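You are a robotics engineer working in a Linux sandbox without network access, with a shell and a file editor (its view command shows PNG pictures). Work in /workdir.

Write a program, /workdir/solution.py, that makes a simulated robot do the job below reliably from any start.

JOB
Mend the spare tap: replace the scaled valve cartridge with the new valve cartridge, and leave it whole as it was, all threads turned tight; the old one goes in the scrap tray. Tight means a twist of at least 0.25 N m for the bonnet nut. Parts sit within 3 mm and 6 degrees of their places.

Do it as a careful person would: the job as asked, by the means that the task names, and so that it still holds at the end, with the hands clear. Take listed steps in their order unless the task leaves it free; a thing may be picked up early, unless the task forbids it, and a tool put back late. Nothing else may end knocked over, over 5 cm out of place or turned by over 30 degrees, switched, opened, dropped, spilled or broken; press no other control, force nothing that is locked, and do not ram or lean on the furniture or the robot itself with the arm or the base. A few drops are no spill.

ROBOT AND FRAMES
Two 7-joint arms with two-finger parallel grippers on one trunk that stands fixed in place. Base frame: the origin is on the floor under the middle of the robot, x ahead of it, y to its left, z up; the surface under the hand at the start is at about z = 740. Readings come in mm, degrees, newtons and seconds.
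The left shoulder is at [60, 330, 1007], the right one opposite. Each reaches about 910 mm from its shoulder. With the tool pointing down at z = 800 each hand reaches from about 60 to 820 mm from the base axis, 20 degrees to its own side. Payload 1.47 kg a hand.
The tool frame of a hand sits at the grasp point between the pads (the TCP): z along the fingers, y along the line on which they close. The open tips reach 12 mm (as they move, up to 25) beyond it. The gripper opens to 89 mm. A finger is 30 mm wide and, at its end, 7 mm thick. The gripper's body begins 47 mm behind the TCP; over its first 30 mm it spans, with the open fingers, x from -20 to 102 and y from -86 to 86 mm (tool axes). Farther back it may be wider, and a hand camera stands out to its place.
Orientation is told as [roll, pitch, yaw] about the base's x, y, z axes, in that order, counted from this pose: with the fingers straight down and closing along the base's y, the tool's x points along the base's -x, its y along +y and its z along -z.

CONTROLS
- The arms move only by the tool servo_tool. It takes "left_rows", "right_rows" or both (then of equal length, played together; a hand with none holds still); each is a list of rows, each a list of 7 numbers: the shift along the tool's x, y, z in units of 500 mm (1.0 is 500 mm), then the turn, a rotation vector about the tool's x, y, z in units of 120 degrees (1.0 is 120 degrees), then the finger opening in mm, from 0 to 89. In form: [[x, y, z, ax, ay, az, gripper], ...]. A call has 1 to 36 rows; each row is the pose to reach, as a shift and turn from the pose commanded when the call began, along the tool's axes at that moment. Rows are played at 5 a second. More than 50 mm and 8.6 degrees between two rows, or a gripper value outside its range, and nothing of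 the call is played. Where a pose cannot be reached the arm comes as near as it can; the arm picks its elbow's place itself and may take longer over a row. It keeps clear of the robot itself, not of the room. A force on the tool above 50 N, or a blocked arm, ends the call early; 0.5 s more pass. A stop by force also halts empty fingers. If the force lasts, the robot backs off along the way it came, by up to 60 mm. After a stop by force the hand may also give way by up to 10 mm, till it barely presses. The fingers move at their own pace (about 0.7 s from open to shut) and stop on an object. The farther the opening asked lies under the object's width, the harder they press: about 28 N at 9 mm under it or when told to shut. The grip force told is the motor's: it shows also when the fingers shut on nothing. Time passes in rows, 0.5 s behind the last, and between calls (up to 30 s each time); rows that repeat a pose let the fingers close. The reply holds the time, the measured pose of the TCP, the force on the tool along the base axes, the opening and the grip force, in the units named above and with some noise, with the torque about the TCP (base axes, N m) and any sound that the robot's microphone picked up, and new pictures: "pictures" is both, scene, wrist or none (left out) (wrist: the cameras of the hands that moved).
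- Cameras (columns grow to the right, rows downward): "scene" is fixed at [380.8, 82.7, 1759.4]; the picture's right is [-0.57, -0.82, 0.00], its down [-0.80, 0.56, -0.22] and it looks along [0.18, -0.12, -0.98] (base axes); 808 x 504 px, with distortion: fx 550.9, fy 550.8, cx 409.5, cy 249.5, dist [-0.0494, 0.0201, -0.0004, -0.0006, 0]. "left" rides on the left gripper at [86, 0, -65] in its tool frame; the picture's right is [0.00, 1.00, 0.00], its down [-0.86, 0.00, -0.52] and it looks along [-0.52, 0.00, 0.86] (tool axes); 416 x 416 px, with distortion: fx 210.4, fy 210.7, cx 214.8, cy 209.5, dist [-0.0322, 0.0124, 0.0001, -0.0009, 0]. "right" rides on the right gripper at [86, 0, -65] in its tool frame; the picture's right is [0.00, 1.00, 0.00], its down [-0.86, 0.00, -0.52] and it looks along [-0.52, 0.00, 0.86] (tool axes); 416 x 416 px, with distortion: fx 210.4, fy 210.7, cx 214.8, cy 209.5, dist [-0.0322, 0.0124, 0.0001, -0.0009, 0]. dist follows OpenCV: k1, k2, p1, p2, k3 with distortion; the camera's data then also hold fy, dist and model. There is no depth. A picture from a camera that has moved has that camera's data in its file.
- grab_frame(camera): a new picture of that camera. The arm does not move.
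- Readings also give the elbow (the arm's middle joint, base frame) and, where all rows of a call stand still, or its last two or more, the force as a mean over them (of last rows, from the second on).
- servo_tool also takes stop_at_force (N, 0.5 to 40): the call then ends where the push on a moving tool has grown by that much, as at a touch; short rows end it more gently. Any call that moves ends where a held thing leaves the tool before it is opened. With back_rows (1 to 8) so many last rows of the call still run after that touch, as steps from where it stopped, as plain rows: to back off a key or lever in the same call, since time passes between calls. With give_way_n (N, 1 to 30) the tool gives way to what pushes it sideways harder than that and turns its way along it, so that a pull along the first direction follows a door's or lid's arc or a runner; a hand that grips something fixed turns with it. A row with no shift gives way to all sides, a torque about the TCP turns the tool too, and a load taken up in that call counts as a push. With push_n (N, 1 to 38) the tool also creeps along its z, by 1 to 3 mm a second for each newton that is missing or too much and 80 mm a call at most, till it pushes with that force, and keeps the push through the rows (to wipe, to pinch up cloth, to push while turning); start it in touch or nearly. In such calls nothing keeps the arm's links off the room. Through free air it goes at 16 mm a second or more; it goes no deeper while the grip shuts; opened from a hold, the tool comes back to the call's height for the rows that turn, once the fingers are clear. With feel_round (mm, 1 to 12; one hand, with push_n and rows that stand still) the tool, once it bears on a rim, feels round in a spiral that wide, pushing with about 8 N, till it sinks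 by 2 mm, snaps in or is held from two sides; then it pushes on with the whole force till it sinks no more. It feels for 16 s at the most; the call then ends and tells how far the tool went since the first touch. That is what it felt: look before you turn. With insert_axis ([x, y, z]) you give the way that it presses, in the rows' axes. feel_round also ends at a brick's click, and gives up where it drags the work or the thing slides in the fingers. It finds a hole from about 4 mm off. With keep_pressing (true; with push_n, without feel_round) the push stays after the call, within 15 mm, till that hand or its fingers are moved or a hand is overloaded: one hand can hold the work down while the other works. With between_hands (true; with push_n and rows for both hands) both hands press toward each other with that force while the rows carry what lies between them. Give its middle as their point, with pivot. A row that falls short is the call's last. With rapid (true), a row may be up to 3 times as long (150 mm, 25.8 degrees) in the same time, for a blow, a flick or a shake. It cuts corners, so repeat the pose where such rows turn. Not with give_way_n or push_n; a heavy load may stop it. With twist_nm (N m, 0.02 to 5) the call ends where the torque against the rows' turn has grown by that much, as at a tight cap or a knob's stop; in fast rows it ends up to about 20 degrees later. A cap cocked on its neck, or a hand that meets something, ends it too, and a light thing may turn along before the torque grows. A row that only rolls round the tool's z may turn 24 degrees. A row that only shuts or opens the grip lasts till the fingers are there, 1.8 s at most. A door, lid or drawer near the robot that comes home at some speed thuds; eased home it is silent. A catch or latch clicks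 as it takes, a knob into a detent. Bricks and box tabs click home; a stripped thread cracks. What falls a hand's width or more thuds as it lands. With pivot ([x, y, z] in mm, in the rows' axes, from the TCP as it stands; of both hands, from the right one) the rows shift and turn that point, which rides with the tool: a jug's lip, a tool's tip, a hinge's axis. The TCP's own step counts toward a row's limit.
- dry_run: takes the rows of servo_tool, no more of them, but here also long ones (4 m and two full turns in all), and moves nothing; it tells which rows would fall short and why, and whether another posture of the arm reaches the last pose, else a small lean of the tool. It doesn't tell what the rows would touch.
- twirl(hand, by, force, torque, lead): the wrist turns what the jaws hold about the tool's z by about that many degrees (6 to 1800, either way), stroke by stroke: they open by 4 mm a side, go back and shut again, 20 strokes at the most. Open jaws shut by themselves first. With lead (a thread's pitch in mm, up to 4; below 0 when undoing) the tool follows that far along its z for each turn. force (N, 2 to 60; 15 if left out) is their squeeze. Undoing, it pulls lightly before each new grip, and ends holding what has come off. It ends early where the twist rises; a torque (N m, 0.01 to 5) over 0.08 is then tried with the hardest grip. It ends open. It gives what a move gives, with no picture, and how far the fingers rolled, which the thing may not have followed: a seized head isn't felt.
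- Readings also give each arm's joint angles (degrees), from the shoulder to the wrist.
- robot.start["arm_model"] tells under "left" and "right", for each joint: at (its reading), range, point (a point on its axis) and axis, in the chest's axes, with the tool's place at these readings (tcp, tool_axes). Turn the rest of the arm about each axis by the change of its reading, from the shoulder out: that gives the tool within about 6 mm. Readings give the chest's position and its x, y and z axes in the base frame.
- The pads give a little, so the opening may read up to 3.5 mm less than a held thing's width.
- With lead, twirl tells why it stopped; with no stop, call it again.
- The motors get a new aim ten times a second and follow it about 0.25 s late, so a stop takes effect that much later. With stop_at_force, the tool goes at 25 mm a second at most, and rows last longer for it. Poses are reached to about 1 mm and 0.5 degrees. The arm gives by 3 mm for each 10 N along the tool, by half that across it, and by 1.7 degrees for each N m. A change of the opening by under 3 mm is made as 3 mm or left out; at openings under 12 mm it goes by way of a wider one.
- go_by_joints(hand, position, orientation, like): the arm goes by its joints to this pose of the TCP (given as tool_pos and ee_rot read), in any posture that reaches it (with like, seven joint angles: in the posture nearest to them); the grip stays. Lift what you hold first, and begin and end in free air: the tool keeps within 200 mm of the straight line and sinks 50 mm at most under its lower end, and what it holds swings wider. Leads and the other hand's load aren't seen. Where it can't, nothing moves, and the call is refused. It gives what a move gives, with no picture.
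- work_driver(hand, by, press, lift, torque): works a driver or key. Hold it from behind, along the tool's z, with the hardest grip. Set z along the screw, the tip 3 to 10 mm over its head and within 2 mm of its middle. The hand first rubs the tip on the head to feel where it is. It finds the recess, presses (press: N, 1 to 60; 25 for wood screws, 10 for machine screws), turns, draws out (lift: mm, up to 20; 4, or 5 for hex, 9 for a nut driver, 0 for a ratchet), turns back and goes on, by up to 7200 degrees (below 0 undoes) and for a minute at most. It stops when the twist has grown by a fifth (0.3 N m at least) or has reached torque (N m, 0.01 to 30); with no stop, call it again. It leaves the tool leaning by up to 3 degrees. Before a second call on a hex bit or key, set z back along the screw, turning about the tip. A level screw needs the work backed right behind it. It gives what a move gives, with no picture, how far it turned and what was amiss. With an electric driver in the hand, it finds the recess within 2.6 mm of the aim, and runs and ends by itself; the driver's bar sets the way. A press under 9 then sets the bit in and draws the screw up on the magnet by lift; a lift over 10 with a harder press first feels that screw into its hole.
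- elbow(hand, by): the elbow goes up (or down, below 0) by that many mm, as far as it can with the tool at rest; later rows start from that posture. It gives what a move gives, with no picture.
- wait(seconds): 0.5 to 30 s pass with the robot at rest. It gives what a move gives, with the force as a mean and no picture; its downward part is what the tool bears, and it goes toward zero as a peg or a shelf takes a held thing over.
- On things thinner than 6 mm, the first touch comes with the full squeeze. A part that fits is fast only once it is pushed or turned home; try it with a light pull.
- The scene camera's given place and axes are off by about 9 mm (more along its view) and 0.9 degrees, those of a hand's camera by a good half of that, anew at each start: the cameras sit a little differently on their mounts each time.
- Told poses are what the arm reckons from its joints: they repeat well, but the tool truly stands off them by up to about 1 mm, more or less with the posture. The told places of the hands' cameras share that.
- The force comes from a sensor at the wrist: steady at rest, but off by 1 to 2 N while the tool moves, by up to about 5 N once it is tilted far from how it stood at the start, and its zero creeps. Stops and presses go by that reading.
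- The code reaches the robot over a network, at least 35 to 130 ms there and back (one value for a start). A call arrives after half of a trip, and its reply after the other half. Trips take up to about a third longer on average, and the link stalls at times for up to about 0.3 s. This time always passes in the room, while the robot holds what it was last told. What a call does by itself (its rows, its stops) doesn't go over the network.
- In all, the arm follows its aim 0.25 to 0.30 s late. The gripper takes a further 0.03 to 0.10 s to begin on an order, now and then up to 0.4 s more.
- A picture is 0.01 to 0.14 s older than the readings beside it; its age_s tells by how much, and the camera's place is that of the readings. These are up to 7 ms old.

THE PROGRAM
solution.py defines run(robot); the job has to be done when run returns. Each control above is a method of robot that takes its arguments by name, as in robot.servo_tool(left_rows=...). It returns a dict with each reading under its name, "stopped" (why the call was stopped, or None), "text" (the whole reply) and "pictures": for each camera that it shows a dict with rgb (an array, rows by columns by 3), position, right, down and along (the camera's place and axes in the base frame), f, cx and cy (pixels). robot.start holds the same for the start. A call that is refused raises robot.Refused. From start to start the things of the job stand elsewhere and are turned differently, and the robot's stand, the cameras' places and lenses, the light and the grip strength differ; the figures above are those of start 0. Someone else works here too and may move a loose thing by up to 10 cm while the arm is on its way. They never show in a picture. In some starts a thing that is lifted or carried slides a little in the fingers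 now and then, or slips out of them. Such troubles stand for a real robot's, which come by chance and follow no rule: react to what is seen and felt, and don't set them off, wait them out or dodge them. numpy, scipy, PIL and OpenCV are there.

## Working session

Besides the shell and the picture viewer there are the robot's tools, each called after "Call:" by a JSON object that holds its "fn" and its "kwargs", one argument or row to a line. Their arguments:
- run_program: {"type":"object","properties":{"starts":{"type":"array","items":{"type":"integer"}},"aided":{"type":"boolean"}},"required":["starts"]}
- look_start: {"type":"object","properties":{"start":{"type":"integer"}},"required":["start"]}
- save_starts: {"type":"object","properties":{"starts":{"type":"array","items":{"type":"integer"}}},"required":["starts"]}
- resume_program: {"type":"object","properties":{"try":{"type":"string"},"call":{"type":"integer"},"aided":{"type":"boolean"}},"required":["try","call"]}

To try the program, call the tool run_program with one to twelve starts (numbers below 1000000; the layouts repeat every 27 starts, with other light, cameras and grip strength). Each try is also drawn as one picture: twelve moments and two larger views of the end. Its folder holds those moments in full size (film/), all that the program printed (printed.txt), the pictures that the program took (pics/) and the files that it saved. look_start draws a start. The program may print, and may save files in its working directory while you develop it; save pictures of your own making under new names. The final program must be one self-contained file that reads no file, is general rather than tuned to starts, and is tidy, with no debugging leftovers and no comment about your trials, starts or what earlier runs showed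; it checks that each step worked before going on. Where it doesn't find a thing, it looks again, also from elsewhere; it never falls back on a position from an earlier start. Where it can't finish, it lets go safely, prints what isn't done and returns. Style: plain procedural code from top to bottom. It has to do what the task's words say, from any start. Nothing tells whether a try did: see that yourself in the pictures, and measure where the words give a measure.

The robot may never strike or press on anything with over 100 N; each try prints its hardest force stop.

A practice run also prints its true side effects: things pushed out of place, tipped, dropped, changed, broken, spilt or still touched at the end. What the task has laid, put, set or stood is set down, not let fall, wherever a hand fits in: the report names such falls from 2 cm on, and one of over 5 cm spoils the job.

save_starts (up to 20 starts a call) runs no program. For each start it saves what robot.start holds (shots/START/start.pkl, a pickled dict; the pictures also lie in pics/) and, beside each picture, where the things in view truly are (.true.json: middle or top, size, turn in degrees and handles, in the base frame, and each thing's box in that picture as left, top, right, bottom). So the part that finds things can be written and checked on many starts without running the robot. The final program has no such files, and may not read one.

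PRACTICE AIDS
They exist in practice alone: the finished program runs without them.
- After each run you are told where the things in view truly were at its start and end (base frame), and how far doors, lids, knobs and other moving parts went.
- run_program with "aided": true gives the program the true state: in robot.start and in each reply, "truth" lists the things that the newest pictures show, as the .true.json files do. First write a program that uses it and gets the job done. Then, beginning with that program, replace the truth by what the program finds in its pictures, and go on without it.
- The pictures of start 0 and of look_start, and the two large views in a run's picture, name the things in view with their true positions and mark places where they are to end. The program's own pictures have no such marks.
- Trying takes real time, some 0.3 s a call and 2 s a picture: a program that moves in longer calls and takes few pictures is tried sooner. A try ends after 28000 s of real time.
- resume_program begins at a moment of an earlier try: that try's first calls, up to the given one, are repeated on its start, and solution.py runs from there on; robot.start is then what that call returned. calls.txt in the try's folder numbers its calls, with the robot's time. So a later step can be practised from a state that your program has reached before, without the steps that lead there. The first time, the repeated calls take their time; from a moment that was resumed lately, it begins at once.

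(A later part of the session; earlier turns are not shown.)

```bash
    travel(hand, point + (55 if spot[2] > TABLE else 40) * UP, yaw, tilt)
    lower(hand, point[2] - 10)
    if height(hand) > point[2] + 22:
        state['taken'].append(spot)
        raise Setback(f'something is in the way under the {LABELS[name]}')
    tool = tool_frame(yaw, tilt)
    things[name] = at_height(pose(hand)[0] + tool @ offset, (point + tool @ offset)[2]), tool @ frame
    del held[hand]
    set_opening(hand, grip_opening(name))
    nudge(hand, 65 * UP)
    if 0.2 < abs(things[name][1][2, 2]) < 0.98:
        missing[name] = things.pop(name)[0]
    else:
        recheck(hand, name, 12)


def park(hand, tilt, next_hand):
    """Sets the held part down on a free spot, on the mat if possible, that next_hand reaches too."""
    name = held[hand][0]
    spots, on_mat, on_bare = state['bench']
    upright = (tool_frame(0, tilt) @ held[hand][2])[2, 2] > 0.9
    usable = (on_bare > 35) & (spare_reach(next_hand, spots + 110 * UP, 0, 0) > 15)
    for spot in state['taken']:
        usable &= np.linalg.norm(spots - spot, axis=1) > 60
    spots, on_mat, on_bare = spots[usable], on_mat[usable], on_bare[usable]
    boxes, balls = hand_boxes(PARTS[name]['opening']), obstacles()
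    room = (np.linalg.norm((balls[:, :3] - spots[:, None])[..., :2], axis=2) - balls[:, 3]).min(1)
    plain = (np.linalg.norm((spots - pose(hand)[0])[:, :2], axis=1) / 2 + 4 * np.maximum(60 - on_mat, 0)
             + 4 * np.maximum(80 - on_bare, 0) + 3 * np.maximum((90 if upright else 130) - room, 0))
    if upright and tilt < 50:
        yaws = pose(hand)[1] + np.array([0, 30, -30, 60, -60, 90, -90])
    else:
        yaws = arm_bearing(hand, BENCH) + np.array([90, 270, 115, 245])
    options = []
    for index, yaw in enumerate(yaws):
        points = release_point(hand, spots, yaw, tilt)
        gap = np.minimum(*(clearance(points + z * UP, yaw, tilt, boxes, balls) for z in (0, 65)))
        turn = (yaw - bearing((points - SHOULDERS[hand]).T)) % 360
        good = (gap > 12) & (spare_reach(hand, points + 65 * UP, yaw, tilt) > 10) & (abs(turn - 180) < 145)
        costs = plain + 10 * index + 4 * np.maximum(35 - gap, 0)
        options += [(cost, tuple(spot), yaw) for cost, spot in zip(costs[good], spots[good])]
    if not options:
        raise Failure(f'there is no free spot for the {LABELS[name]}')
    _, spot, yaw = min(options)
    set_down(hand, np.array(spot), yaw, tilt)


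def bring_within_reach(name, next_hand):
    """Moves a loose part to a roomy spot of next_hand's, tipping it toward upright if asked and possible."""
    tilts = (0, 30, 45) if name == 'old' or stands(name) else (-30, 0, 30, 45)
    for tilt, hand in itertools.product(tilts, (next_hand, OTHER[next_hand])):
        yaw = choose_grip(hand, name, tilt)
        if yaw is not None:
            pick(hand, name, yaw, tilt)
            park(hand, 60 if tilt < 0 else tilt, next_hand)
            return
    raise Failure(f'no hand can take the {LABELS[name]} where it lies')


def fetch(hand, name):
    """Takes a loose part upright into this hand."""
    for _ in range(6):
        if name in missing:
            locate(name)
        yaw = choose_grip(hand, name, 0) if stands(name) else None
        if yaw is not None:
            return pick(hand, name, yaw, 0)
        bring_within_reach(name, hand)
    raise Failure(f'the {LABELS[name]} could not be stood up')


# ---------------------------------------------------------------- work on the tap

def worker():
    """The hand that works on the tap: the right one unless only the left one reaches."""
    reach = {hand: spare_reach(hand, tap_point(), 0, 0) for hand in HOMES}
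    return 'right' if reach['right'] > 0 or reach['right'] > reach['left'] else 'left'


def see_tap(hand):
    """Notes where the tap is now; gives the picture and how far its spout has gone."""
    view, before = look(hand), tap_point(80)
    middle, frame = things['plate']
    found = fit([view], 'plate', middle, frame, [35, 35, 0], 10)
    if found[0] < SEEN['plate']:
        found = fit([view], 'plate', middle, frame, [130, 130, 0], 60)
    if found[0] < SEEN['plate']:
        missing['plate'] = middle
        raise Setback('the tap is not where it was')
    things['plate'] = found[1:]
    return view, apart(before, tap_point(80))


def visit_tap(hand):
    """Brings the hand over the tap's axis, from the side away from the spout; gives its picture."""
    for _ in range(3):
        travel(hand, tap_point(*STAND_OFF), tap_yaw())
        if see_tap(hand)[1] < 40:
            break
    if worker() != hand:
        raise Setback(f'the tap is out of the {hand} hand\'s reach')
    for _ in range(3):
        move(hand, tap_point(), tap_yaw())
        view, moved = see_tap(hand)
        if moved < 8:
            return view
    raise Setback('the tap does not stay in place')


def leave_tap(hand):
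    nudge(hand, UP * (HOVER - height(hand)))
    move(hand, tap_point(*STAND_OFF), tap_yaw())


def learn_axis(view):
    """Takes the tap's axis, counted from its plate, from the middle of the head."""
    score, middle, _ = fit([view], 'head', tap_point(z=PARTS['head']['seat']), np.eye(3), [8, 8, 0])
    if score > 2 * SEEN['head']:
        state['axis'] = things['plate'][1].T @ (middle - things['plate'][0]) * [1, 1, 0]


def stroke_ends(hand):
    """The least and greatest yaw at which the hand is clear of the spout and of the wrist's stops."""
    arm, turn = arm_bearing(hand, tap_point()), wrist_turn(hand, tap_point(), tap_yaw())
    return arm + max(turn - 52, 25), arm + min(turn + 52, 335)


def stroke(hand, start, end, pace, **options):
    """Lets go of the nut, goes to the yaw start, grips it again and turns it to end, following the thread."""
    (point, yaw, _), frame = pose(hand), hand_frame(hand)
    back = np.linspace(0, start - yaw, 7)
    rows = [(point, turned(UP, angle) @ frame, 52) for angle in (*back, back[-1])]
    play(hand, rows + [(*rows[-1][:2], 0)])
    (point, yaw, _), frame = pose(hand), hand_frame(hand)
    angles = np.linspace(0, end - yaw, 2 + int(abs(end - yaw) / pace))
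    reply = play(hand, [(point + UP * angle * PITCH / 360, turned(UP, angle) @ frame, 0) for angle in angles[1:]], **options)
    return abs(pose(hand)[1] - yaw), reply['stopped']


def unscrew(hand):
    """Turns the nut until a light pull lifts it."""
    low, high = stroke_ends(hand)
    for count in range(int(2200 / (high - low))):
        stroke(hand, low, high, 20 if count else 7)
        yield_sideways(hand)
        before = height(hand)
        nudge(hand, 4 * UP)
        if height(hand) > before + 2.5 and force(hand)[2] - state['tare'][2] > -3.5:
            return
        nudge(hand, -4 * UP)
    raise Setback('the bonnet nut does not come off')


def pull(hand):
    """Pulls straight up, a little harder at each step, until the part comes free."""
    start = height(hand)
    for _ in range(24):
        yield_sideways(hand, 2)
        load = state['tare'][2] - force(hand)[2]
        if height(hand) > start + 6 and load < 4:
            return
        if load > 40 or height(hand) > start + 18:
            break
    nudge(hand, UP * (start - height(hand) - load / 2), stop_at_force=40)
    raise Setback('the part does not come off the tap')


def extract(name):
    """Takes a part off the tap and holds it above; gives the hand."""
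    hand, part = worker(), PARTS[name]
    set_opening(hand, part['opening'])
    view = visit_tap(hand)
    if name == 'head':
        learn_axis(view)
    move(hand, tap_point(), tap_yaw(), within=0.7)
    lower(hand, part['seat'] + part['hold'])
    if not take_hold(hand, name, tap_point(z=part['seat']), np.eye(3)):
        mounted.remove(name)
        missing[name] = tap_point()
        raise Setback(f'the {LABELS[name]} is not on the tap')
    load = held.pop(hand)
    if name == 'nut':
        unscrew(hand)
    pull(hand)
    held[hand] = (name, part['hold'] * UP, *load[2:])
    mounted.remove(name)
    nudge(hand, UP * (HOVER - height(hand)))
    return hand


def check_hold(hand, view):
    """Measures how far the held part has slid in the fingers."""
    name, offset, frame, width = held[hand]
    point, tool = pose(hand)[0], hand_frame(hand)
    score, middle, _ = fit([view], name, point + tool @ offset, tool @ frame, [0, 0, 16], axes=tool)
    if score < SEEN[name] or abs(tool[:, 2] @ (middle - point) - PARTS[name]['hold']) > 8:
        raise Setback(f'the {LABELS[name]} has shifted in the fingers')
    held[hand] = name, tool.T @ (middle - point), frame, width


def lower_onto_tap(hand):
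    """Lowers the held part into its place, feeling for the way where it meets a rim."""
    name, offset = held[hand][:2]
    part = PARTS[name]
    seated = tap_point(z=part['seat']) - tool_frame(tap_yaw()) @ offset
    move(hand, at_height(seated, HOVER), tap_yaw(), within=0.6)
    state['tare'] = force(hand)
    for _ in range(3):
        lower(hand, seated[2] - 3)
        if height(hand) < seated[2] + part['engaged']:
            break
        nudge(hand, np.zeros(3), push_n=9, feel_round=4)
    if height(hand) > seated[2] + part['engaged'] + 3:
        raise Setback(f'the {LABELS[name]} does not go into its place')
    del held[hand]
    mounted.add(name)


def press_home(hand, name):
    """Presses a part down with the shut fingertips and checks that it is at its seat."""
    part = PARTS[name]
    home = part['seat'] + part['length'] / 2 + FINGER_TIP
    set_opening(hand, part['opening'])
    move(hand, tap_point(z=home + part['engaged'] + 7), tap_yaw(), within=1)
    set_opening(hand, 0)
    state['tare'] = force(hand)
    lower(hand, home - 4)
    snapped = False
    for _ in range(20):
        snapped = 'snap' in yield_sideways(hand, -2.5)['text'] or snapped
        push = force(hand)[2] - state['tare'][2]
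        if push > 36 or push > 12 and (snapped or name == 'new') and height(hand) < home + 2:
            break
    if abs(height(hand) - home) > 2.5:
        raise Setback(f'the {LABELS[name]} does not go home')
    nudge(hand, UP * push / 2)


def screw_tight(hand):
    """Runs the nut down its thread and tightens it by the measured twist."""
    low, high = stroke_ends(hand)
    set_opening(hand, 52)
    nudge(hand, UP * (PARTS['nut']['seat'] + PARTS['nut']['hold'] + 3 * PITCH - height(hand)))
    zero, total = readings[hand + '_moment'][2], 0.0
    while total < 1900:
        near = total + high - low > 950
        angle, stopped = stroke(hand, high, low, 4 if near else 12, twist_nm=0.15 if near else 0.25)
        total += max(angle, 10)
        for _ in range(12 if stopped else 0):
            twist = readings[hand + '_moment'][2] - zero
            if twist > TIGHT and total < 800:
                raise Setback('the bonnet nut binds on its thread')
            if twist > TIGHT:
                return
            if pose(hand)[1] < low - 6:
                break
            nudge(hand, np.zeros(3), -2)
        yield_sideways(hand)
    raise Setback('the bonnet nut does not get tight')


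# ---------------------------------------------------------------- the job

def scrap_pose(hand, tilts):
    """A spot in the tray with the yaw and tilt at which this hand reaches it, if it does."""
    middle = at_height(things['tray'][0], TABLE + 4)
    arm = arm_bearing(hand, middle)
    boxes, balls = hand_boxes(PARTS['old']['opening']), obstacles(skip='old')
    for tilt, nearer, turn in itertools.product(tilts, (0, 20), (180, 210, 150, 240, 120, 270, 90)):
        spot = middle - nearer * toward(arm)
        way = spot + np.outer([35, 110], UP)
        if spare_reach(hand, way, arm + turn, tilt).min() > 5 and clearance(way, arm + turn, tilt, boxes, balls).min() > 3:
            return spot, arm + turn, tilt
    return None


def put_in_tray(hand, tilts):
    for _ in range(3):
        place = scrap_pose(hand, tilts)
        if place is None:
            break
        travel(hand, place[0] + 110 * UP, *place[1:])
        view, before = look(hand), things['tray'][0]
        found = fit([view], 'tray', *things['tray'], [40, 40, 0], 10)
        if found[0] < 0.8 * SEEN['tray']:
            found = search(view, 'tray', TRAY_TOP, 90, before, 160)
        if found[0] < 0.8 * SEEN['tray']:
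            break
        things['tray'] = found[1:]
        if apart(before, found[1]) < 35 and scrap_pose(hand, tilts):
            return set_down(hand, *scrap_pose(hand, tilts))
    missing['tray'] = things['tray'][0]
    raise Setback('the scrap tray is not where it was')


def take_off(name):
    """Takes a part off the tap and sets it aside; the old cartridge goes straight to the tray if in reach."""
    if name not in mounted:
        return locate(name) if name in missing else None
    hand = extract(name)
    leave_tap(hand)
    if name == 'old' and scrap_pose(hand, (0,)):
        put_in_tray(hand, (0,))
    else:
        park(hand, 0, 'left' if name == 'old' else hand)


def scrap(name):
    for _ in range(5):
        if name in missing:
            locate(name)
        if within('tray', TRAY_HALF - 8, things[name][0]):
            return
        hand = min(HOMES, key=lambda each: apart(SHOULDERS[each], things['tray'][0]))
        place = scrap_pose(hand, (0, 30, 45, 55))
        if place is None:
            raise Failure('no hand reaches the scrap tray')
        tilt = place[2] if stands(name) else 0
        yaw = choose_grip(hand, name, tilt)
        if yaw is None:
            bring_within_reach(name, hand)
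        else:
            pick(hand, name, yaw, tilt)
            put_in_tray(hand, (place[2], 45, 55))
    raise Failure('the old cartridge does not stay in the scrap tray')


def put_on(name):
    hand = worker()
    if name in mounted:
        extract(name)
        leave_tap(hand)
    else:
        fetch(hand, name)
    check_hold(hand, visit_tap(hand))
    lower_onto_tap(hand)
    if name == 'nut':
        screw_tight(hand)
    else:
        press_home(hand, name)
    set_opening(hand, PARTS[name]['opening'] if name == 'nut' else 0)
    leave_tap(hand)


def let_go():
    """Sets down what the working hand holds and lifts it clear."""
    hand = state['busy']
    if hand is None:
        return
    if hand not in held and readings[hand + '_grasp_force'] > 5:
        set_opening(hand, min(89, readings[hand + '_width'] + 20))
    if 'plate' in things and apart(pose(hand)[0], tap_point()) < 20 and height(hand) < HOVER + 10:
        leave_tap(hand)
    elif height(hand) < TABLE + 100:
        nudge(hand, UP * (TABLE + 110 - height(hand)))
    if hand in held:
        axis = held[hand][2][:, 2]
        park(hand, min((0, 30, 45, 60), key=lambda tilt: abs(np.sin(2 * np.arccos((tool_frame(0, tilt) @ axis)[2].clip(-1, 1))))), hand)


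def persist(step, name):
    """Does a step, and again after each setback."""
    for attempt in range(8):
        try:
            if attempt:
                let_go()
            if 'plate' in missing:
                find_tap([])
            if 'tray' in missing:
                find_on_bench('tray', TRAY_TOP, 90, [])
            return step(name)
        except (Setback, state['robot'].Refused) as setback:
            print(f'Setback: {setback}.')
    raise Failure('it went wrong too often')


def survey(_):
    """Brings both hands to their places, calibrates their cameras and finds the things of the job."""
    for hand in HOMES:
        if height(hand) < TABLE + 340:
            nudge(hand, UP * (TABLE + 350 - height(hand)))
    for hand in sorted(HOMES, key=lambda each: -abs(pose(each)[0][1])):
        take_home_posture(hand)
    views = [look('scene')] + [calibrate(hand) for hand in HOMES]
    state['first view'] = views[0]
    map_bench(views)
    find_tap(views)
    find_on_bench('tray', TRAY_TOP, 90, views)
    find_on_bench('new', TABLE + 32, 0, views)
    state['spares'] = things['new'][0]


def run(robot):
    for record in (readings, state, things, held, mounted, missing):
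        record.clear()
    readings.update(robot.start)
    mounted.update(('head', 'nut', 'old'))
    state.update(robot=robot, busy=None, axis=-PLATE_MIDDLE, taken=[], tare=np.zeros(3),
                 opening={hand: min(89, readings[hand + '_width']) for hand in HOMES},
                 lens={hand: CAMERA_PLACE for hand in HOMES})
    todo = [('find the tap, the scrap tray and the new cartridge', survey, None),
            ('pull the tap head off', take_off, 'head'),
            ('unscrew the bonnet nut', take_off, 'nut'),
            ('pull the old cartridge out', take_off, 'old'),
            ('put the old cartridge in the scrap tray', scrap, 'old'),
            ('put the new cartridge in', put_on, 'new'),
            ('screw the bonnet nut on tight', put_on, 'nut'),
            ('press the tap head on', put_on, 'head')]
    try:
        while todo:
            persist(*todo[0][1:])
            print(f'Done: {todo.pop(0)[0]}.')
    except Failure as failure:
        print(f'Stopped: {failure}. Not done: ' + '; '.join(step[0] for step in todo) + '.')
    for _ in range(3):
        try:
            let_go()
            for hand in HOMES:
                rest(hand)
            return
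        except (Setback, Failure, robot.Refused) as trouble:
            print(f'While withdrawing: {trouble}.')
E
python3 - <<'E'
s=open('/workdir/dev/p1_see.py').read()
s=s.replace("import cv2\n","import itertools\n\nimport cv2\n")
s=s.replace("TIGHT = 0.38\n","PITCH = 1.5\nTIGHT = 0.38\n")
s=s.replace("# The least score","LABELS = {'head': 'tap head', 'nut': 'bonnet nut', 'old': 'old cartridge', 'new': 'new cartridge',\n          'plate': 'tap', 'tray': 'scrap tray'}\n# The least score")
s=s.replace("def prepare(picture, place, axes):","def prepare(picture, place, axes, fixed=False):").replace("axes=axes, logs=logs","axes=axes, fixed=fixed, logs=logs")
open('/workdir/dev/p1_see.py','w').write(s)
s=open('/workdir/dev/p2_move.py').read()
s=s.replace("""        return prepare(picture, picture['position'], np.stack([picture[key] for key in ('right', 'down', 'along')], 1))""","""        axes = np.stack([picture[key] for key in ('right', 'down', 'along')], 1)
        return prepare(picture, picture['position'], axes, fixed=True)""")
open('/workdir/dev/p2_move.py','w').write(s)
E
cat > dev/hooks.py <<'E'


# ================= development hooks
import pickle as _pk, time as _time, sys as _sys
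np.set_printoptions(suppress=True, precision=1, linewidth=200)
_N = {'call': 0, 'pic': 0, 'truth': {}}
_NAMES = {'head': 'tap head', 'nut': 'bonnet nut', 'old': 'scaled valve cartridge', 'new': 'new valve cartridge', 'plate': 'spare tap', 'tray': 'scrap tray'}
_SKIP = ("left_", "right_", "left joints allow", "right joints allow", 'clock', 'chest')
def _stack():
    f, o = _sys._getframe(2), []
    while f:
        n = f.f_code.co_name
        if f.f_globals is globals() and n[0] not in '_<' and n not in ('run', 'persist', 'play', 'call', 'look'): o.append(n)
        f = f.f_back
    return '/'.join(o[:3][::-1])
_call0 = call
def _call(control, **a):
    r = _call0(control, **a); _N['call'] += 1
    if control == 'grab_frame':
        _N['truth'] = {t['name']: t for t in r.get('truth') or []}
        return r
    h = a.get('hand') or ('left' if 'left_rows' in a else 'right')
    x = ' | '.join(l for l in r['text'].split('\n') if not l.startswith(_SKIP))[:260]
    j = ' J' + ' '.join('%d' % v for v in r[h + '_joint angles']) if control != 'servo_tool' or 'travel' in _stack() else ''
    print('#%d t%.0f %s %s' % (_N['call'], r['clock'], h[0], _stack()), *r[h + '_tool_pos'], '|', *r[h + '_ee_rot'], '|F', *r[h + '_contact_force'], '|M', *r[h + '_moment'], '|w', r[h + '_width'], r[h + '_grasp_force'], j, x)
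    return r
call = _call
_look0 = look
def _look(camera):
    v = _look0(camera); _N['pic'] += 1; v['n'] = _N['pic']; v['truth'] = _N['truth']
    tag = _stack().replace('/', '-')
    keep = {k: v[k] for k in v if k not in ('logs', 'slopes', 'tint', 'likeness', 'truth')}
    _pk.dump({'pic': keep, 'truth': _N['truth'], 'r': {k: x for k, x in readings.items() if k not in ('pictures', 'truth')}, 'things': dict(things), 'held': dict(held), 'axis': state['axis'], 'camera': camera, 'mounted': set(mounted)}, open('%03d_%s_%s.pkl' % (v['n'], camera, tag), 'wb'))
    return v
look = _look
_fit0 = fit
def _fit(views, name, *a, **k):
    s, m, F = _fit0(views, name, *a, **k); T = views[-1]['truth']; o = ''
    if 'search' in _stack(): return s, m, F
    t = T.get(_NAMES.get(name))
    if t and name == 'plate':
        A = at_height(t['centre'], 0) + turned(UP, t['yaw']) @ [-30.3, -6.3, 0]
        o = 'axis err %s yaw err %.1f' % ((m + F @ state['axis'] - A)[:2], bearing(F[:, 0]) - t['yaw'])
    elif t: o = 'err %s truth tilt %s yaw %s' % (m - t['centre'], t['tilt'], t['yaw'])
    print('   FIT pic%d %s %s %.2f' % (views[-1]['n'], _stack(), name, s), m, 'up %.1f head %.0f' % (F[2, 2], bearing(F[:, 2] if name in PARTS else F[:, 0])), o)
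    return s, m, F
fit = _fit
E
cat > dev/build.sh <<'E'
#!/bin/bash
cd /workdir; cat dev/p1_see.py dev/p2_move.py dev/p3_job.py > dev/main.py
cat dev/main.py "$@" > solution.py; python3 -c "import ast;ast.parse(open('/workdir/solution.py').read())"
E
chmod +x dev/build.sh; dev/build.sh dev/hooks.py; wc -l dev/main.py; python3 -m pyflakes dev/main.py 2>&1 | head; python3 - <<'E'
import pickle,numpy as np
P=np.array([[*pickle.load(open(f'/workdir/shots/{s}/start.pkl','rb'))[h+'_tool_pos']] for s in range(27) for h in('left','right')])
print(P[::2].min(0),P[::2].max(0),P[1::2].min(0),P[1::2].max(0))
E
```

```text
1136 dev/main.py
python3.13: No module named pyflakes
[ 318.   -23.5 1036. ] [ 474.1  228.6 1140.1] [ 333.5 -351.3 1034.6] [ 435.1 -111.  1142. ]
```

```bash
cd /workdir; cat dev/build.sh; cat dev/p1_see.py
```

```text
#!/bin/bash
cd /workdir; cat dev/p1_see.py dev/p2_move.py dev/p3_job.py > dev/main.py
cat dev/main.py "$@" > solution.py; python3 -c "import ast;ast.parse(open('/workdir/solution.py').read())"
"""Mend the spare tap: head off, nut off, old cartridge to scrap, new cartridge, nut and head on.

Lengths are in mm, angles in degrees, places in the base frame. A hand's pose is
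(point, yaw, tilt); with a positive tilt the fingers lean toward the camera's side.
A thing's pose is (middle, frame); a part's frame has its z toward the part's top.
"""
import itertools

import cv2
import numpy as np
from scipy.spatial.transform import Rotation

TABLE = 740.0
UP = np.array([0.0, 0.0, 1.0])
CAMERA_PLACE = np.array([86.3, 0.0, -64.8])
CAMERA_AXES = np.array([[0, 1, 0], [-0.856, 0, -0.517], [-0.517, 0, 0.856]]).T

# The tap, from its axis: x runs toward the spout.
PLATE_MIDDLE = np.array([30.0, 5.0, 0.0])
PLATE_HALF = np.array([85.0, 68.0])
PLATE_TOP = TABLE + 12
TRAY_HALF = np.array([60.0, 75.0])
TRAY_TOP = TABLE + 30

# seat: height of the part's middle in the tap; hold: how far above its middle it is gripped;
# drums: (radius, from, to) along its axis; rings: (radius, height) of circles on its ends.
# engaged: how near to its seat it goes without force.
PARTS = {
    'head': dict(radius=25.5, length=58, seat=TABLE + 87, engaged=12, hold=10, opening=72,
                 drums=[(25.5, -29, 26)], rings=[(10.7, 29), (24, 29), (21, -29)]),
    'nut': dict(radius=20, length=29, seat=TABLE + 81.5, engaged=6, hold=11, opening=60,
                drums=[(19.7, -14.5, 14.5)], rings=[(4.6, 14.5), (16, -14.5)]),
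    'old': dict(radius=12.5, length=56, seat=TABLE + 80, engaged=4, hold=21, opening=50,
                drums=[(12.3, -28, 11), (3.6, 18, 28)], rings=[]),
    'new': dict(radius=12.5, length=56, seat=TABLE + 80, engaged=4, hold=21, opening=50,
                drums=[(12.3, -28, 11), (3.6, 18, 28)], rings=[]),
}
# Colours as (log red/green, log blue/green).
COLOURS = {'head': (-0.4, 0.5), 'nut': (0.24, -0.96), 'old': (0.06, -0.21), 'new': (-0.57, 0.55),
           'plate': (-0.25, 0.24), 'tray': (0.82, -0.04), 'mat': (-0.36, -0.11), 'wood': (0.16, -0.28)}
LABELS = {'head': 'tap head', 'nut': 'bonnet nut', 'old': 'old cartridge', 'new': 'new cartridge',
          'plate': 'tap', 'tray': 'scrap tray'}
# The least score of a fit that counts as seeing the thing.
SEEN = {'head': 0.5, 'nut': 1.0, 'old': 0.65, 'new': 1.0, 'plate': 1.0, 'tray': 1.1, 'pads': 0.65}

SHOULDERS = {'left': np.array([60.0, 330, 1007]), 'right': np.array([60.0, -330, 1007])}
HOMES = {'left': (np.array([550.0, 450, 1090]), -60), 'right': (np.array([550.0, -450, 1090]), 60)}
OTHER = {'left': 'right', 'right': 'left'}
BENCH = np.array([620.0, -80, TABLE])
HOVER = TABLE + 160
STAND_OFF = (-40, -115)
FINGER_TIP = 25
PITCH = 1.5
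TIGHT = 0.38

readings = {}    # the robot's latest readings
state = {}       # the robot, the grips, the cameras' places, the map of the bench
things = {}      # name: (middle, frame) of the tap's plate, the tray and each part lying loose
held = {}        # hand: (name, offset and frame in the tool's frame, width)
mounted = set()  # the parts that are on the tap
missing = {}     # name: where it was last known to be


class Setback(Exception):
    """Something went wrong that another attempt may mend."""


class Failure(Exception):
    """The job can't be finished."""


# ---------------------------------------------------------------- geometry

def turned(axis, angle):
    return Rotation.from_rotvec(np.asarray(axis, float) * angle, degrees=True).as_matrix()


def tool_frame(yaw, tilt=0.0, roll=0.0):
    return Rotation.from_euler('xyz', [roll, tilt, yaw], degrees=True).as_matrix() @ np.diag([-1.0, 1, -1])


def toward(angle):
    return np.array([np.cos(np.radians(angle)), np.sin(np.radians(angle)), 0.0])


def bearing(vector):
    return np.degrees(np.arctan2(vector[1], vector[0]))


def at_height(point, z):
    return np.array([point[0], point[1], z], float)


def apart(a, b):
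    return np.hypot(a[0] - b[0], a[1] - b[1])


def steps(span, step):
    count = int(np.ceil(span / step - 1e-6))
    return np.arange(-count, count + 1) * step


def lattice(*ticks):
    return np.stack(np.meshgrid(*ticks, indexing='ij'), -1).astype(float)


# ---------------------------------------------------------------- pictures

def prepare(picture, place, axes, fixed=False):
    """A picture with its camera's pose, its colours and its edge tensors at two blurs."""
    logs = np.log(picture['rgb'].astype(np.float32) + 12)
    slopes = {}
    for blur in (0.7, 2.0):
        soft = cv2.GaussianBlur(logs, (0, 0), blur) * (blur + 0.7) / 8
        dx, dy = cv2.Sobel(soft, -1, 1, 0), cv2.Sobel(soft, -1, 0, 1)
        slopes[blur] = np.dstack([(dx * dx).sum(2), (dx * dy).sum(2), (dy * dy).sum(2)])
    logs = cv2.GaussianBlur(logs, (0, 0), 1.0)
    return dict(picture, place=np.asarray(place, float), axes=axes, fixed=fixed, logs=logs, slopes=slopes,
                tint=logs[..., [0, 2]] - logs[..., 1:2], likeness={})


def project(view, points):
    local = ((points - view['place']) @ view['axes']).astype(np.float32)
    depth = np.maximum(local[..., 2], 1)
    x, y = local[..., 0] / depth, local[..., 1] / depth
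    k1, k2, p1, p2, k3 = map(float, view.get('dist', np.zeros(5)))
    r2 = np.minimum(x * x + y * y, 3)
    bend = 1 + r2 * (k1 + r2 * (k2 + r2 * k3))
    column = (x * bend + 2 * p1 * x * y + p2 * (r2 + 2 * x * x)) * view['f'] + view['cx']
    row = (y * bend + p1 * (r2 + 2 * y * y) + 2 * p2 * x * y) * view.get('fy', view['f']) + view['cy']
    return np.stack([column, row], -1).astype(np.float32)


def sample(image, pixels):
    return cv2.remap(image, pixels.astype(np.float32), None, cv2.INTER_LINEAR)


def likeness(view, name):
    """How near each pixel is to a thing's colour, from 0 to 1."""
    if name not in view['likeness']:
        gap = np.linalg.norm(view['tint'] - np.float32(COLOURS[name]), axis=2)
        view['likeness'][name] = np.clip(1.2 - gap / (0.5 if name in ('head', 'nut', 'new') else 0.3), 0, 1)
    return view['likeness'][name]


def arc(radius, z, start, end):
    angles = np.linspace(start, end, 3 + int(abs(end - start) * np.sqrt(radius)))
    return np.stack([radius * np.cos(angles), radius * np.sin(angles), np.full_like(angles, z)], 1)


def oblong(middle, half):
    corners = np.array([[1, 1, 0], [-1, 1, 0], [-1, -1, 0], [1, -1, 0], [1, 1, 0]]) * [*half, 0] + middle
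    return [np.linspace(a, b, 3 + int(np.linalg.norm(b - a) / 8)) for a, b in zip(corners, corners[1:])]


def outline(name, eye):
    """A thing's edges as seen from eye, in its own frame: those that bound its colour, and others."""
    if name == 'plate':
        return oblong(np.zeros(3), PLATE_HALF), oblong([30, -47.5, 0], [31.5, 8.5])
    if name == 'tray':
        return oblong(np.zeros(3), TRAY_HALF), []
    if name == 'pads':
        return [], [line for y in (-44.5, 44.5) for line in (np.linspace([-15, y, 9], [-15, y, -15], 12),
                                                             np.linspace([-13, y, 11], [11, y, 11], 12))]
    part, facing = PARTS[name], np.arctan2(eye[1], eye[0])
    border, marks = [], []
    for radius, low, high in part['drums']:
        lines = border if name != 'head' and not border else marks
        half = np.arccos(min(1.0, radius / max(np.hypot(eye[0], eye[1]), 1e-6)))
        for z, seen in ((low, eye[2] < low), (high, eye[2] > high)):
            near, far = arc(radius, z, facing - half, facing + half), arc(radius, z, facing + half, facing + 2 * np.pi - half)
            if seen:
                lines.append(far)
            if half > 0 and (radius > 5 or z > low):
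                (marks if seen else lines).append(near)
        if half > 0:
            for side in (facing - half, facing + half):
                lines.append(np.linspace(arc(radius, low, side, side)[0], arc(radius, high, side, side)[0],
                                         2 + int((high - low) / 4)))
    for radius, z in part['rings']:
        if eye[2] / z > 1.5:
            (border if name == 'head' and radius < 12 else marks).append(arc(radius, z, 0, 2 * np.pi))
    return border, marks


def rate(view, name, middles, frame, blur):
    """How well a thing at each of these places suits the picture's edges and colours, from 0 to 2."""
    anchor = middles.mean(0)
    border, marks = outline(name, frame.T @ (view['place'] - anchor))
    starts, ends = (np.concatenate([line[cut] for line in border + marks]) @ frame.T
                    for cut in (np.s_[:-1], np.s_[1:]))
    along = project(view, anchor + ends) - project(view, anchor + starts)
    tx, ty = (along / (np.linalg.norm(along, axis=1, keepdims=True) + 1e-6)).T
    pixels = project(view, middles[:, None] + (starts + ends) / 2)
    xx, xy, yy = np.moveaxis(sample(view['slopes'][blur], pixels), 2, 0)
    across = np.abs(xx * ty * ty - 2 * xy * tx * ty + yy * tx * tx)
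    edge = np.maximum(np.sqrt(across) - np.sqrt(np.abs(xx + yy - across)), 0)
    score = (edge / (edge + 0.06)).mean(1)
    count = sum(len(line) - 1 for line in border)
    if count:
        rim, normal = pixels[:, :count], np.stack([-ty, tx], 1)[:count]
        outward = np.sign(((rim[0] - rim[0].mean(0)) * normal).sum(1, keepdims=True)) * normal
        outward *= (3.5 if name in PARTS else 8) * view['f'] / np.linalg.norm(view['place'] - anchor)
        like = likeness(view, name)
        score += (sample(like, rim - outward) - sample(like, rim + outward)).mean(1)
    return score


def fit(views, name, middle, frame, spans, turn=0.0, about=UP, axes=np.eye(3)):
    """The best (score, middle, frame) within spans along axes and within turn round about."""
    step = 2.5 * np.linalg.norm(views[0]['place'] - middle) / views[0]['f']
    swing = np.degrees(step / (22 if name in PARTS else 75))
    for blur in (2.0, 2.0, 0.7, 0.7, 0.7):
        middles = middle + lattice(*(steps(span, step) for span in spans)).reshape(-1, 3) @ axes.T
        frames = [turned(about, angle) @ frame for angle in steps(turn, swing)]
        scores = np.mean([[rate(view, name, middles, each, blur) for each in frames] for view in views], 0)
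        which, where = np.unravel_index(scores.argmax(), scores.shape)
        middle, frame = middles[where], frames[which]
        spans, turn = np.minimum(spans, step), min(turn, swing)
        step, swing = step / 2, swing / 2
    return float(scores.max()), middle, frame


def peaks(values, points, count, gap):
    """The points of the highest values, at least gap apart."""
    values, found = values.copy(), []
    while len(found) < count and values.max() > 0:
        found.append(points[np.unravel_index(values.argmax(), values.shape)])
        values[np.linalg.norm(points - found[-1], axis=-1) < gap] = 0
    return found


def patches(view, name, around, span, count):
    """Where a thing's colour shows within span of around, if its middle is at that height."""
    size = PARTS[name]['radius'] / 2 if name in PARTS else 40
    points = lattice(steps(span, 4), steps(span, 4), [0])[:, :, 0] + around
    like = sample(likeness(view, name), project(view, points + UP * (29 if name == 'head' else 0)))
    like = cv2.GaussianBlur(like, (0, 0), size / 4) - cv2.GaussianBlur(like, (0, 0), size * 0.6)
    return peaks(like - 0.03, points, count, size * 3)
```

```bash
cd /workdir; cat dev/p2_move.py
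```

```text
# ---------------------------------------------------------------- the arms

def call(control, **arguments):
    reply = getattr(state['robot'], control)(**arguments)
    readings.update(reply)
    return reply


def arm_bearing(hand, point):
    return bearing(point - SHOULDERS[hand])


def wrist_turn(hand, point, yaw):
    """The wrist's turn: 180 with the camera away from the shoulder, its stops near 0 and 360."""
    return (yaw - arm_bearing(hand, point)) % 360


def pose(hand):
    point = np.array(readings[hand + '_tool_pos'], float)
    _, tilt, yaw = readings[hand + '_ee_rot']
    return point, arm_bearing(hand, point) + wrist_turn(hand, point, yaw), tilt


def hand_frame(hand):
    roll, tilt, yaw = readings[hand + '_ee_rot']
    return tool_frame(yaw, tilt, roll)


def height(hand):
    return readings[hand + '_tool_pos'][2]


def force(hand):
    return np.array(readings[hand + '_contact_force'], float)


def spare_reach(hand, points, yaw, tilt):
    """How far the arm is from being stretched at these poses; below 0 it can't be there."""
    fingers = tool_frame(yaw, tilt)[:, 2]
    back = SHOULDERS[hand] - (points - 247 * fingers)
    sideways = back - (back @ fingers)[..., None] * fingers
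    span = np.linalg.norm(back - 76 * sideways / np.linalg.norm(sideways, axis=-1, keepdims=True), axis=-1)
    return np.minimum(643 - span, span - 250)


def play(hand, rows, **options):
    """Plays rows of (point, frame, opening), and notices if a held part has been lost."""
    point, frame = pose(hand)[0], hand_frame(hand)
    table = np.array([[*frame.T @ (goal - point) / 500,
                       *Rotation.from_matrix(frame.T @ axes).as_rotvec(degrees=True) / 120, opening]
                      for goal, axes, opening in rows])
    reply = call('servo_tool', **{hand + '_rows': table.tolist()}, **options)
    state['opening'][hand] = rows[-1][2]
    if hand in held and readings[hand + '_width'] < held[hand][3] - 8:
        name = held.pop(hand)[0]
        if apart(pose(hand)[0], tap_point()) < 20:
            mounted.add(name)
        else:
            missing[name] = pose(hand)[0]
        raise Setback(f'the {LABELS[name]} slipped out of the fingers')
    return reply


def set_opening(hand, opening):
    if abs(state['opening'][hand] - opening) > 1:
        play(hand, [(pose(hand)[0], hand_frame(hand), opening)])


def nudge(hand, shift, turn=0.0, **options):
    """Shifts the hand's aim and turns it about the vertical."""
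    point, frame, shift = pose(hand)[0], hand_frame(hand), np.asarray(shift, float)
    count = max(1, int(np.ceil(np.linalg.norm(shift) / 40)))
    rows = [(point + shift * k / count, turned(UP, turn * k / count) @ frame, state['opening'][hand])
            for k in range(1, count + 1)]
    return play(hand, rows + rows[-1:], **options)


def yield_sideways(hand, rise=0.0):
    """A small step up or down that also gives way to sideways forces."""
    return nudge(hand, at_height(np.clip(0.25 * (force(hand) - state['tare']), -1.5, 1.5), rise))


def lower(hand, z):
    """Goes straight down to z, or until a touch is felt twice at the same height."""
    for _ in range(5):
        before = height(hand)
        if not nudge(hand, UP * (z - before), stop_at_force=3.5)['stopped'] or before - height(hand) < 1:
            break


def between(start, goal):
    """Poses on the straight way from start to goal, one for each row."""
    count = max(1, int(np.ceil(max(np.linalg.norm(goal[0] - start[0]) / 40,
                                   (abs(goal[1] - start[1]) + abs(goal[2] - start[2])) / 7.5))))
    return [tuple(a + (b - a) * k / count for a, b in zip(start, goal)) for k in range(1, count + 1)]


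def move(hand, point, yaw, tilt=0.0, within=5.0):
    """Goes straight to a pose through free air."""
    goal = (point, arm_bearing(hand, point) + wrist_turn(hand, point, yaw), tilt)
    for _ in range(5):
        way = between(pose(hand), goal)[:20]
        reply = play(hand, [(p, tool_frame(y, t), state['opening'][hand]) for p, y, t in way])
        if reply['stopped']:
            raise Setback(f'the {hand} hand met something')
        off = np.linalg.norm(pose(hand)[0] - point)
        askew = Rotation.from_matrix(hand_frame(hand).T @ tool_frame(yaw, tilt)).magnitude()
        if off < within and np.degrees(askew) < max(within / 2, 0.4):
            return
    if off > 5 or np.degrees(askew) > 3:
        raise Setback(f'the {hand} hand fell short of its goal')


# ---------------------------------------------------------------- keeping clear

def tap_yaw():
    return bearing(things['plate'][1][:, 0])


def tap_point(x=0.0, y=0.0, z=HOVER):
    middle, frame = things['plate']
    return at_height(middle + frame @ (state['axis'] + [x, y, 0]), z)


def obstacles(skip=None):
    """Balls (x, y, z, radius) that cover the tap, the tray's rim and the loose parts."""
    balls = [[*BENCH - 500 * UP, 0]]
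    if 'plate' in things:
        bend = np.linspace(0, np.pi, 9)
        local = [(0, 0, z, 28) for z in (25, 50, 70, 90)] + [(x, 0, 30, 16) for x in (40, 60, 80)]
        local += [(80, y, z, 9) for y, low in ((0, 50), (70, 150)) for z in range(low, 171, 15)]
        local += [(80, 35 - 35 * np.cos(a), 170 + 35 * np.sin(a), 9) for a in bend]
        local += [(x, y, 3, 11) for x in range(-45, 106, 25) for y in np.linspace(-53, 63, 6)]
        balls += [[*tap_point(x, y, TABLE + z), radius] for x, y, z, radius in local]
    for name, (middle, frame) in things.items():
        if name == 'tray':
            balls += [[*middle + frame @ point, 8] for point in np.concatenate(oblong(-6 * UP, TRAY_HALF - 2))[::2]]
        elif name in PARTS and name != skip:
            end = frame[:, 2] * max(PARTS[name]['length'] / 2 - 0.7 * PARTS[name]['radius'], 0)
            balls += [[*middle + end * side, PARTS[name]['radius'] * 1.1] for side in (-1, 0, 1)]
    return np.array(balls)


def hand_boxes(opening, load=None):
    """Boxes (middle, half size) in the tool's frame that cover the hand and what it holds."""
    side = opening / 2
    boxes = [([0, 0, 7], [16, side + 10, 18]), ([0, 0, -22], [18, side + 25, 13]), ([0, 0, -58], [20, side + 46, 23]),
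             ([0, 0, -104], [40, 55, 57]), ([-49, 0, -103], [11, 40, 25]), ([74, 0, -70], [36, 30, 26]),
             ([0, 0, -230], [55, 55, 70])]
    if load:
        part, along = PARTS[load[0]], np.abs(load[2][:, 2])
        boxes.append((load[1], along * part['length'] / 2 + np.sqrt(np.abs(1 - along ** 2)) * part['radius']))
    return np.array(boxes, float)


def clearance(points, yaw, tilt, boxes, balls):
    """The least gap between the hand at each of these points and the obstacles."""
    local = (balls[:, :3] - np.asarray(points)[..., None, :]) @ tool_frame(yaw, tilt)
    outside = np.maximum(np.abs(local[..., None, :] - boxes[:, 0]) - boxes[:, 1], 0)
    return (np.linalg.norm(outside, axis=-1).min(-1) - balls[:, 3]).min(-1)


def travel(hand, point, yaw, tilt=0.0):
    """Goes to a pose by the shortest way that keeps clear, after the other hand has withdrawn."""
    if state['busy'] == OTHER[hand]:
        rest(OTHER[hand])
    state['busy'] = hand
    start, goal = pose(hand), (point, arm_bearing(hand, point) + wrist_turn(hand, point, yaw), tilt)
    boxes, balls = hand_boxes(readings[hand + '_width'], held.get(hand)), obstacles()
    routes = [[goal]]
    top = max(start[0][2], point[2])
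    for z in sorted({top, max(top, HOVER), max(top, TABLE + 290)}):
        halfway = (start[0] + point) / 2
        vias = [halfway] + [halfway + far * toward(angle) for far in (70, 140, 220) for angle in range(0, 360, 45)]
        for via in vias:
            up, over = (at_height(start[0], z), *start[1:]), (at_height(point, z), *goal[1:])
            for turn_by in (start, goal):
                middle = (at_height(via, z), *turn_by[1:])
                routes += [[middle, goal], [up, middle, over, goal]]

    def length(route):
        return sum(np.linalg.norm(b[0] - a[0]) + 10 for a, b in zip([start] + route, route))

    def gap(route):
        poses = [each for a, b in zip([start] + route, route) for each in between(a, b)]
        if any(spare_reach(hand, *each) < 0 or not 12 < each[1] - arm_bearing(hand, each[0]) < 348 for each in poses[:-1]):
            return -99
        return min(clearance(*each, boxes, balls) for each in poses)

    wanted = min(25, clearance(*start, boxes, balls) - 2, clearance(*goal, boxes, balls) - 2)
    routes.sort(key=length)
    route = next((each for each in routes if gap(each) >= wanted), None) or max(routes, key=gap)
    if gap(route) < min(wanted, 5):
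        raise Setback(f'no clear way for the {hand} hand')
    for each in route:
        if len(between(pose(hand), each)) > 1 or np.linalg.norm(pose(hand)[0] - each[0]) > 2:
            move(hand, *each)


def take_home_posture(hand):
    point, yaw = HOMES[hand]
    side = 1 if hand == 'right' else -1
    like = [side * arm_bearing(hand, point), 10, 0, 85, 0, 85, side * (180 - wrist_turn(hand, point, yaw))]
    call('go_by_joints', hand=hand, position=point.tolist(), orientation=[0, 0, yaw], like=list(map(float, like)))


def rest(hand):
    """Withdraws a hand to its place high at the side."""
    if state['busy'] == hand:
        travel(hand, *HOMES[hand])
        take_home_posture(hand)
        state['busy'] = None


# ---------------------------------------------------------------- finding things

def look(camera):
    picture = call('grab_frame', camera=camera)['pictures'][camera]
    if camera == 'scene':
        axes = np.stack([picture[key] for key in ('right', 'down', 'along')], 1)
        return prepare(picture, picture['position'], axes, fixed=True)
    frame = hand_frame(camera)
    return prepare(picture, pose(camera)[0] + frame @ state['lens'][camera], frame @ CAMERA_AXES)


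def calibrate(hand):
    """Learns where a hand's camera truly sits from how it shows the open finger pads."""
    set_opening(hand, 89)
    point, yaw = HOMES[hand]
    for turn in (0, 0.5, 1):
        if turn:
            travel(hand, point, yaw * (1 + turn))
        frame = hand_frame(hand)
        view = look(hand)
        score, seen, _ = fit([view], 'pads', pose(hand)[0], frame, [13, 13, 13], axes=frame)
        if score > SEEN['pads']:
            state['lens'][hand] = CAMERA_PLACE - frame.T @ (seen - pose(hand)[0])
            view['place'] = pose(hand)[0] + frame @ state['lens'][hand]
            return view
    raise Failure(f'the {hand} camera does not show the fingers')


def overviews():
    """Pictures of the whole bench, from one place after another."""
    for hand in HOMES:
        rest(hand)
    yield look('scene')
    for hand, y in (('right', -40), ('right', -340), ('left', 240)):
        travel(hand, np.array([560.0, y, TABLE + 340]), 180, 30)
        yield look(hand)


def search(view, name, z, turn, around=BENCH, span=520):
    """The best fit of a thing that stands level, among the patches of its colour."""
    places = patches(view, name, at_height(around, z), span, 4)
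    if name in PARTS:
        places = [place for place in places if apart(place, things['plate'][0]) > 90]
    fits = [fit([view], name, place, np.eye(3), [15, 15, 0] if name in PARTS else [55, 55, 0], turn) for place in places]
    return max(fits, key=lambda found: found[0], default=(0, None, None))


def find_on_bench(name, z, turn, views):
    for view in itertools.chain(views, overviews()):
        score, middle, frame = search(view, name, z, turn)
        if score > SEEN[name]:
            things[name] = middle, frame
            missing.pop(name, None)
            return view
    raise Failure(f'the {LABELS[name]} was not found')


def find_tap(views):
    """Finds the tap's plate; while the head is on, it tells which end of the plate is which."""
    view = find_on_bench('plate', PLATE_TOP, 180, views)
    if 'head' in mounted:
        middle, frame = things['plate']
        things['plate'] = middle, max((frame, turned(UP, 180) @ frame), key=lambda each: fit(
            [view], 'head', at_height(middle - each @ PLATE_MIDDLE, PARTS['head']['seat']), np.eye(3), [8, 8, 0])[0])


def map_bench(views):
    """For a lattice of spots: how deep each lies within the mat and within the bare bench top."""
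    spots = lattice(np.arange(200, 900, 5), np.arange(-600, 600, 5), [TABLE])[:, :, 0]

    def depth(*names):
        seen = np.max([sample(likeness(view, name), project(view, spots)) for view in views for name in names], 0)
        mask = cv2.morphologyEx((seen > 0.65).astype(np.uint8), cv2.MORPH_CLOSE, np.ones((3, 3), np.uint8))
        return 5 * cv2.distanceTransform(np.pad(mask, 1), cv2.DIST_L2, 5)[1:-1:4, 1:-1:4].ravel()

    state['bench'] = spots[::4, ::4].reshape(-1, 3), depth('mat'), depth('mat', 'wood')


def within(name, half, point):
    middle, frame = things[name]
    return bool((np.abs((frame.T @ (point - middle))[:2]) < half).all())


def floor_at(point):
    if within('plate', PLATE_HALF, point):
        return PLATE_TOP
    return TABLE + 4 if within('tray', TRAY_HALF, point) or apart(point, state['spares']) < 60 else TABLE


def viewpoint(hand, target, distance, unlike=None):
    """A pose with the target well in the camera's view, turned away from the yaw unlike."""
    boxes, balls = hand_boxes(89), obstacles()
    options = []
    for tilt, extra, turn in itertools.product((0, 30), (0, 70, 150), range(45, 316, 30)):
        yaw = arm_bearing(hand, target) + turn
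        sight = CAMERA_PLACE + (distance + extra) * np.array([-0.4, 0, 0.92])
        point = target - tool_frame(yaw, tilt) @ sight
        if spare_reach(hand, point, yaw, tilt) > 0 and 30 < wrist_turn(hand, point, yaw) < 330 \
                and clearance(point, yaw, tilt, boxes, balls) > 25:
            swing = abs(turn - 180) / 4 if unlike is None else 2 * abs(abs((yaw - unlike + 180) % 360 - 180) - 120)
            options.append((extra + 2 * tilt + swing, (point, yaw, tilt)))
    return min(options, key=lambda option: option[0], default=(0, None))[1]


def view_of(target, distance, count=1):
    """Up to count pictures of a place from different sides, by whichever hand gets there."""
    for hand in sorted(HOMES, key=lambda each: apart(SHOULDERS[each], target) - 150 * (each == state['busy'])):
        views, place = [], viewpoint(hand, target, distance)
        while place and len(views) < count:
            set_opening(hand, 89)
            travel(hand, *place)
            views.append(look(hand))
            place = viewpoint(hand, target, distance, place[1])
        if views:
            return views
    return []


def study(views, name, place):
    """The best fit of a part near a place: standing, lying or upside down."""
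    part, floor = PARTS[name], floor_at(place)
    ways = [(part['length'] / 2, np.eye(3), 0), (part['radius'], turned([0, 1, 0], 90), 180)]
    if name in ('head', 'nut'):
        ways.append((part['length'] / 2, turned([0, 1, 0], 180), 0))
    return max((fit(views, name, at_height(place, floor + z), frame, [45, 45, 0], turn) for z, frame, turn in ways),
               key=lambda found: found[0])


def changes(view, before):
    """Places where the bench differs between two pictures of the fixed camera."""
    gap = view['logs'] - before['logs']
    gap = np.linalg.norm(gap - np.median(gap, (0, 1)), axis=2)
    points = lattice(steps(330, 4), steps(560, 4), [18])[:, :, 0] + BENCH
    return peaks(cv2.GaussianBlur(sample(gap, project(view, points)), (0, 0), 3) - 0.08, points, 10, 60)


def likely_places(name):
    """Places where a missing part may be: round where it was, and then all over the bench."""
    last = at_height(missing[name], TABLE + 20)
    for view in view_of(last, 310):
        yield from patches(view, name, last, 170, 1) if name != 'old' else []
    for view in overviews():
        places = patches(view, name, BENCH + 20 * UP, 520, 2) if name != 'old' else []
        if view['fixed']:
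            places = changes(view, state['first view']) + places
        yield from sorted(places, key=lambda place: apart(place, last))


def locate(name):
    """Finds a part that has been moved or has fallen, and how it lies."""
    things.pop(name, None)
    known = [tap_point()] + [middle for other, (middle, _) in things.items() if other in PARTS]
    tried = []
    for place in likely_places(name):
        if any(apart(place, each) < 25 for each in known + tried):
            continue
        tried.append(place)
        views = view_of(place, 200, 2)
        if views:
            score, middle, frame = study(views, name, place)
            if score > SEEN[name] and all(apart(middle, each) > 25 for each in known):
                things[name] = middle, frame
                del missing[name]
                return
    raise Failure(f'the {LABELS[name]} was not found')
```

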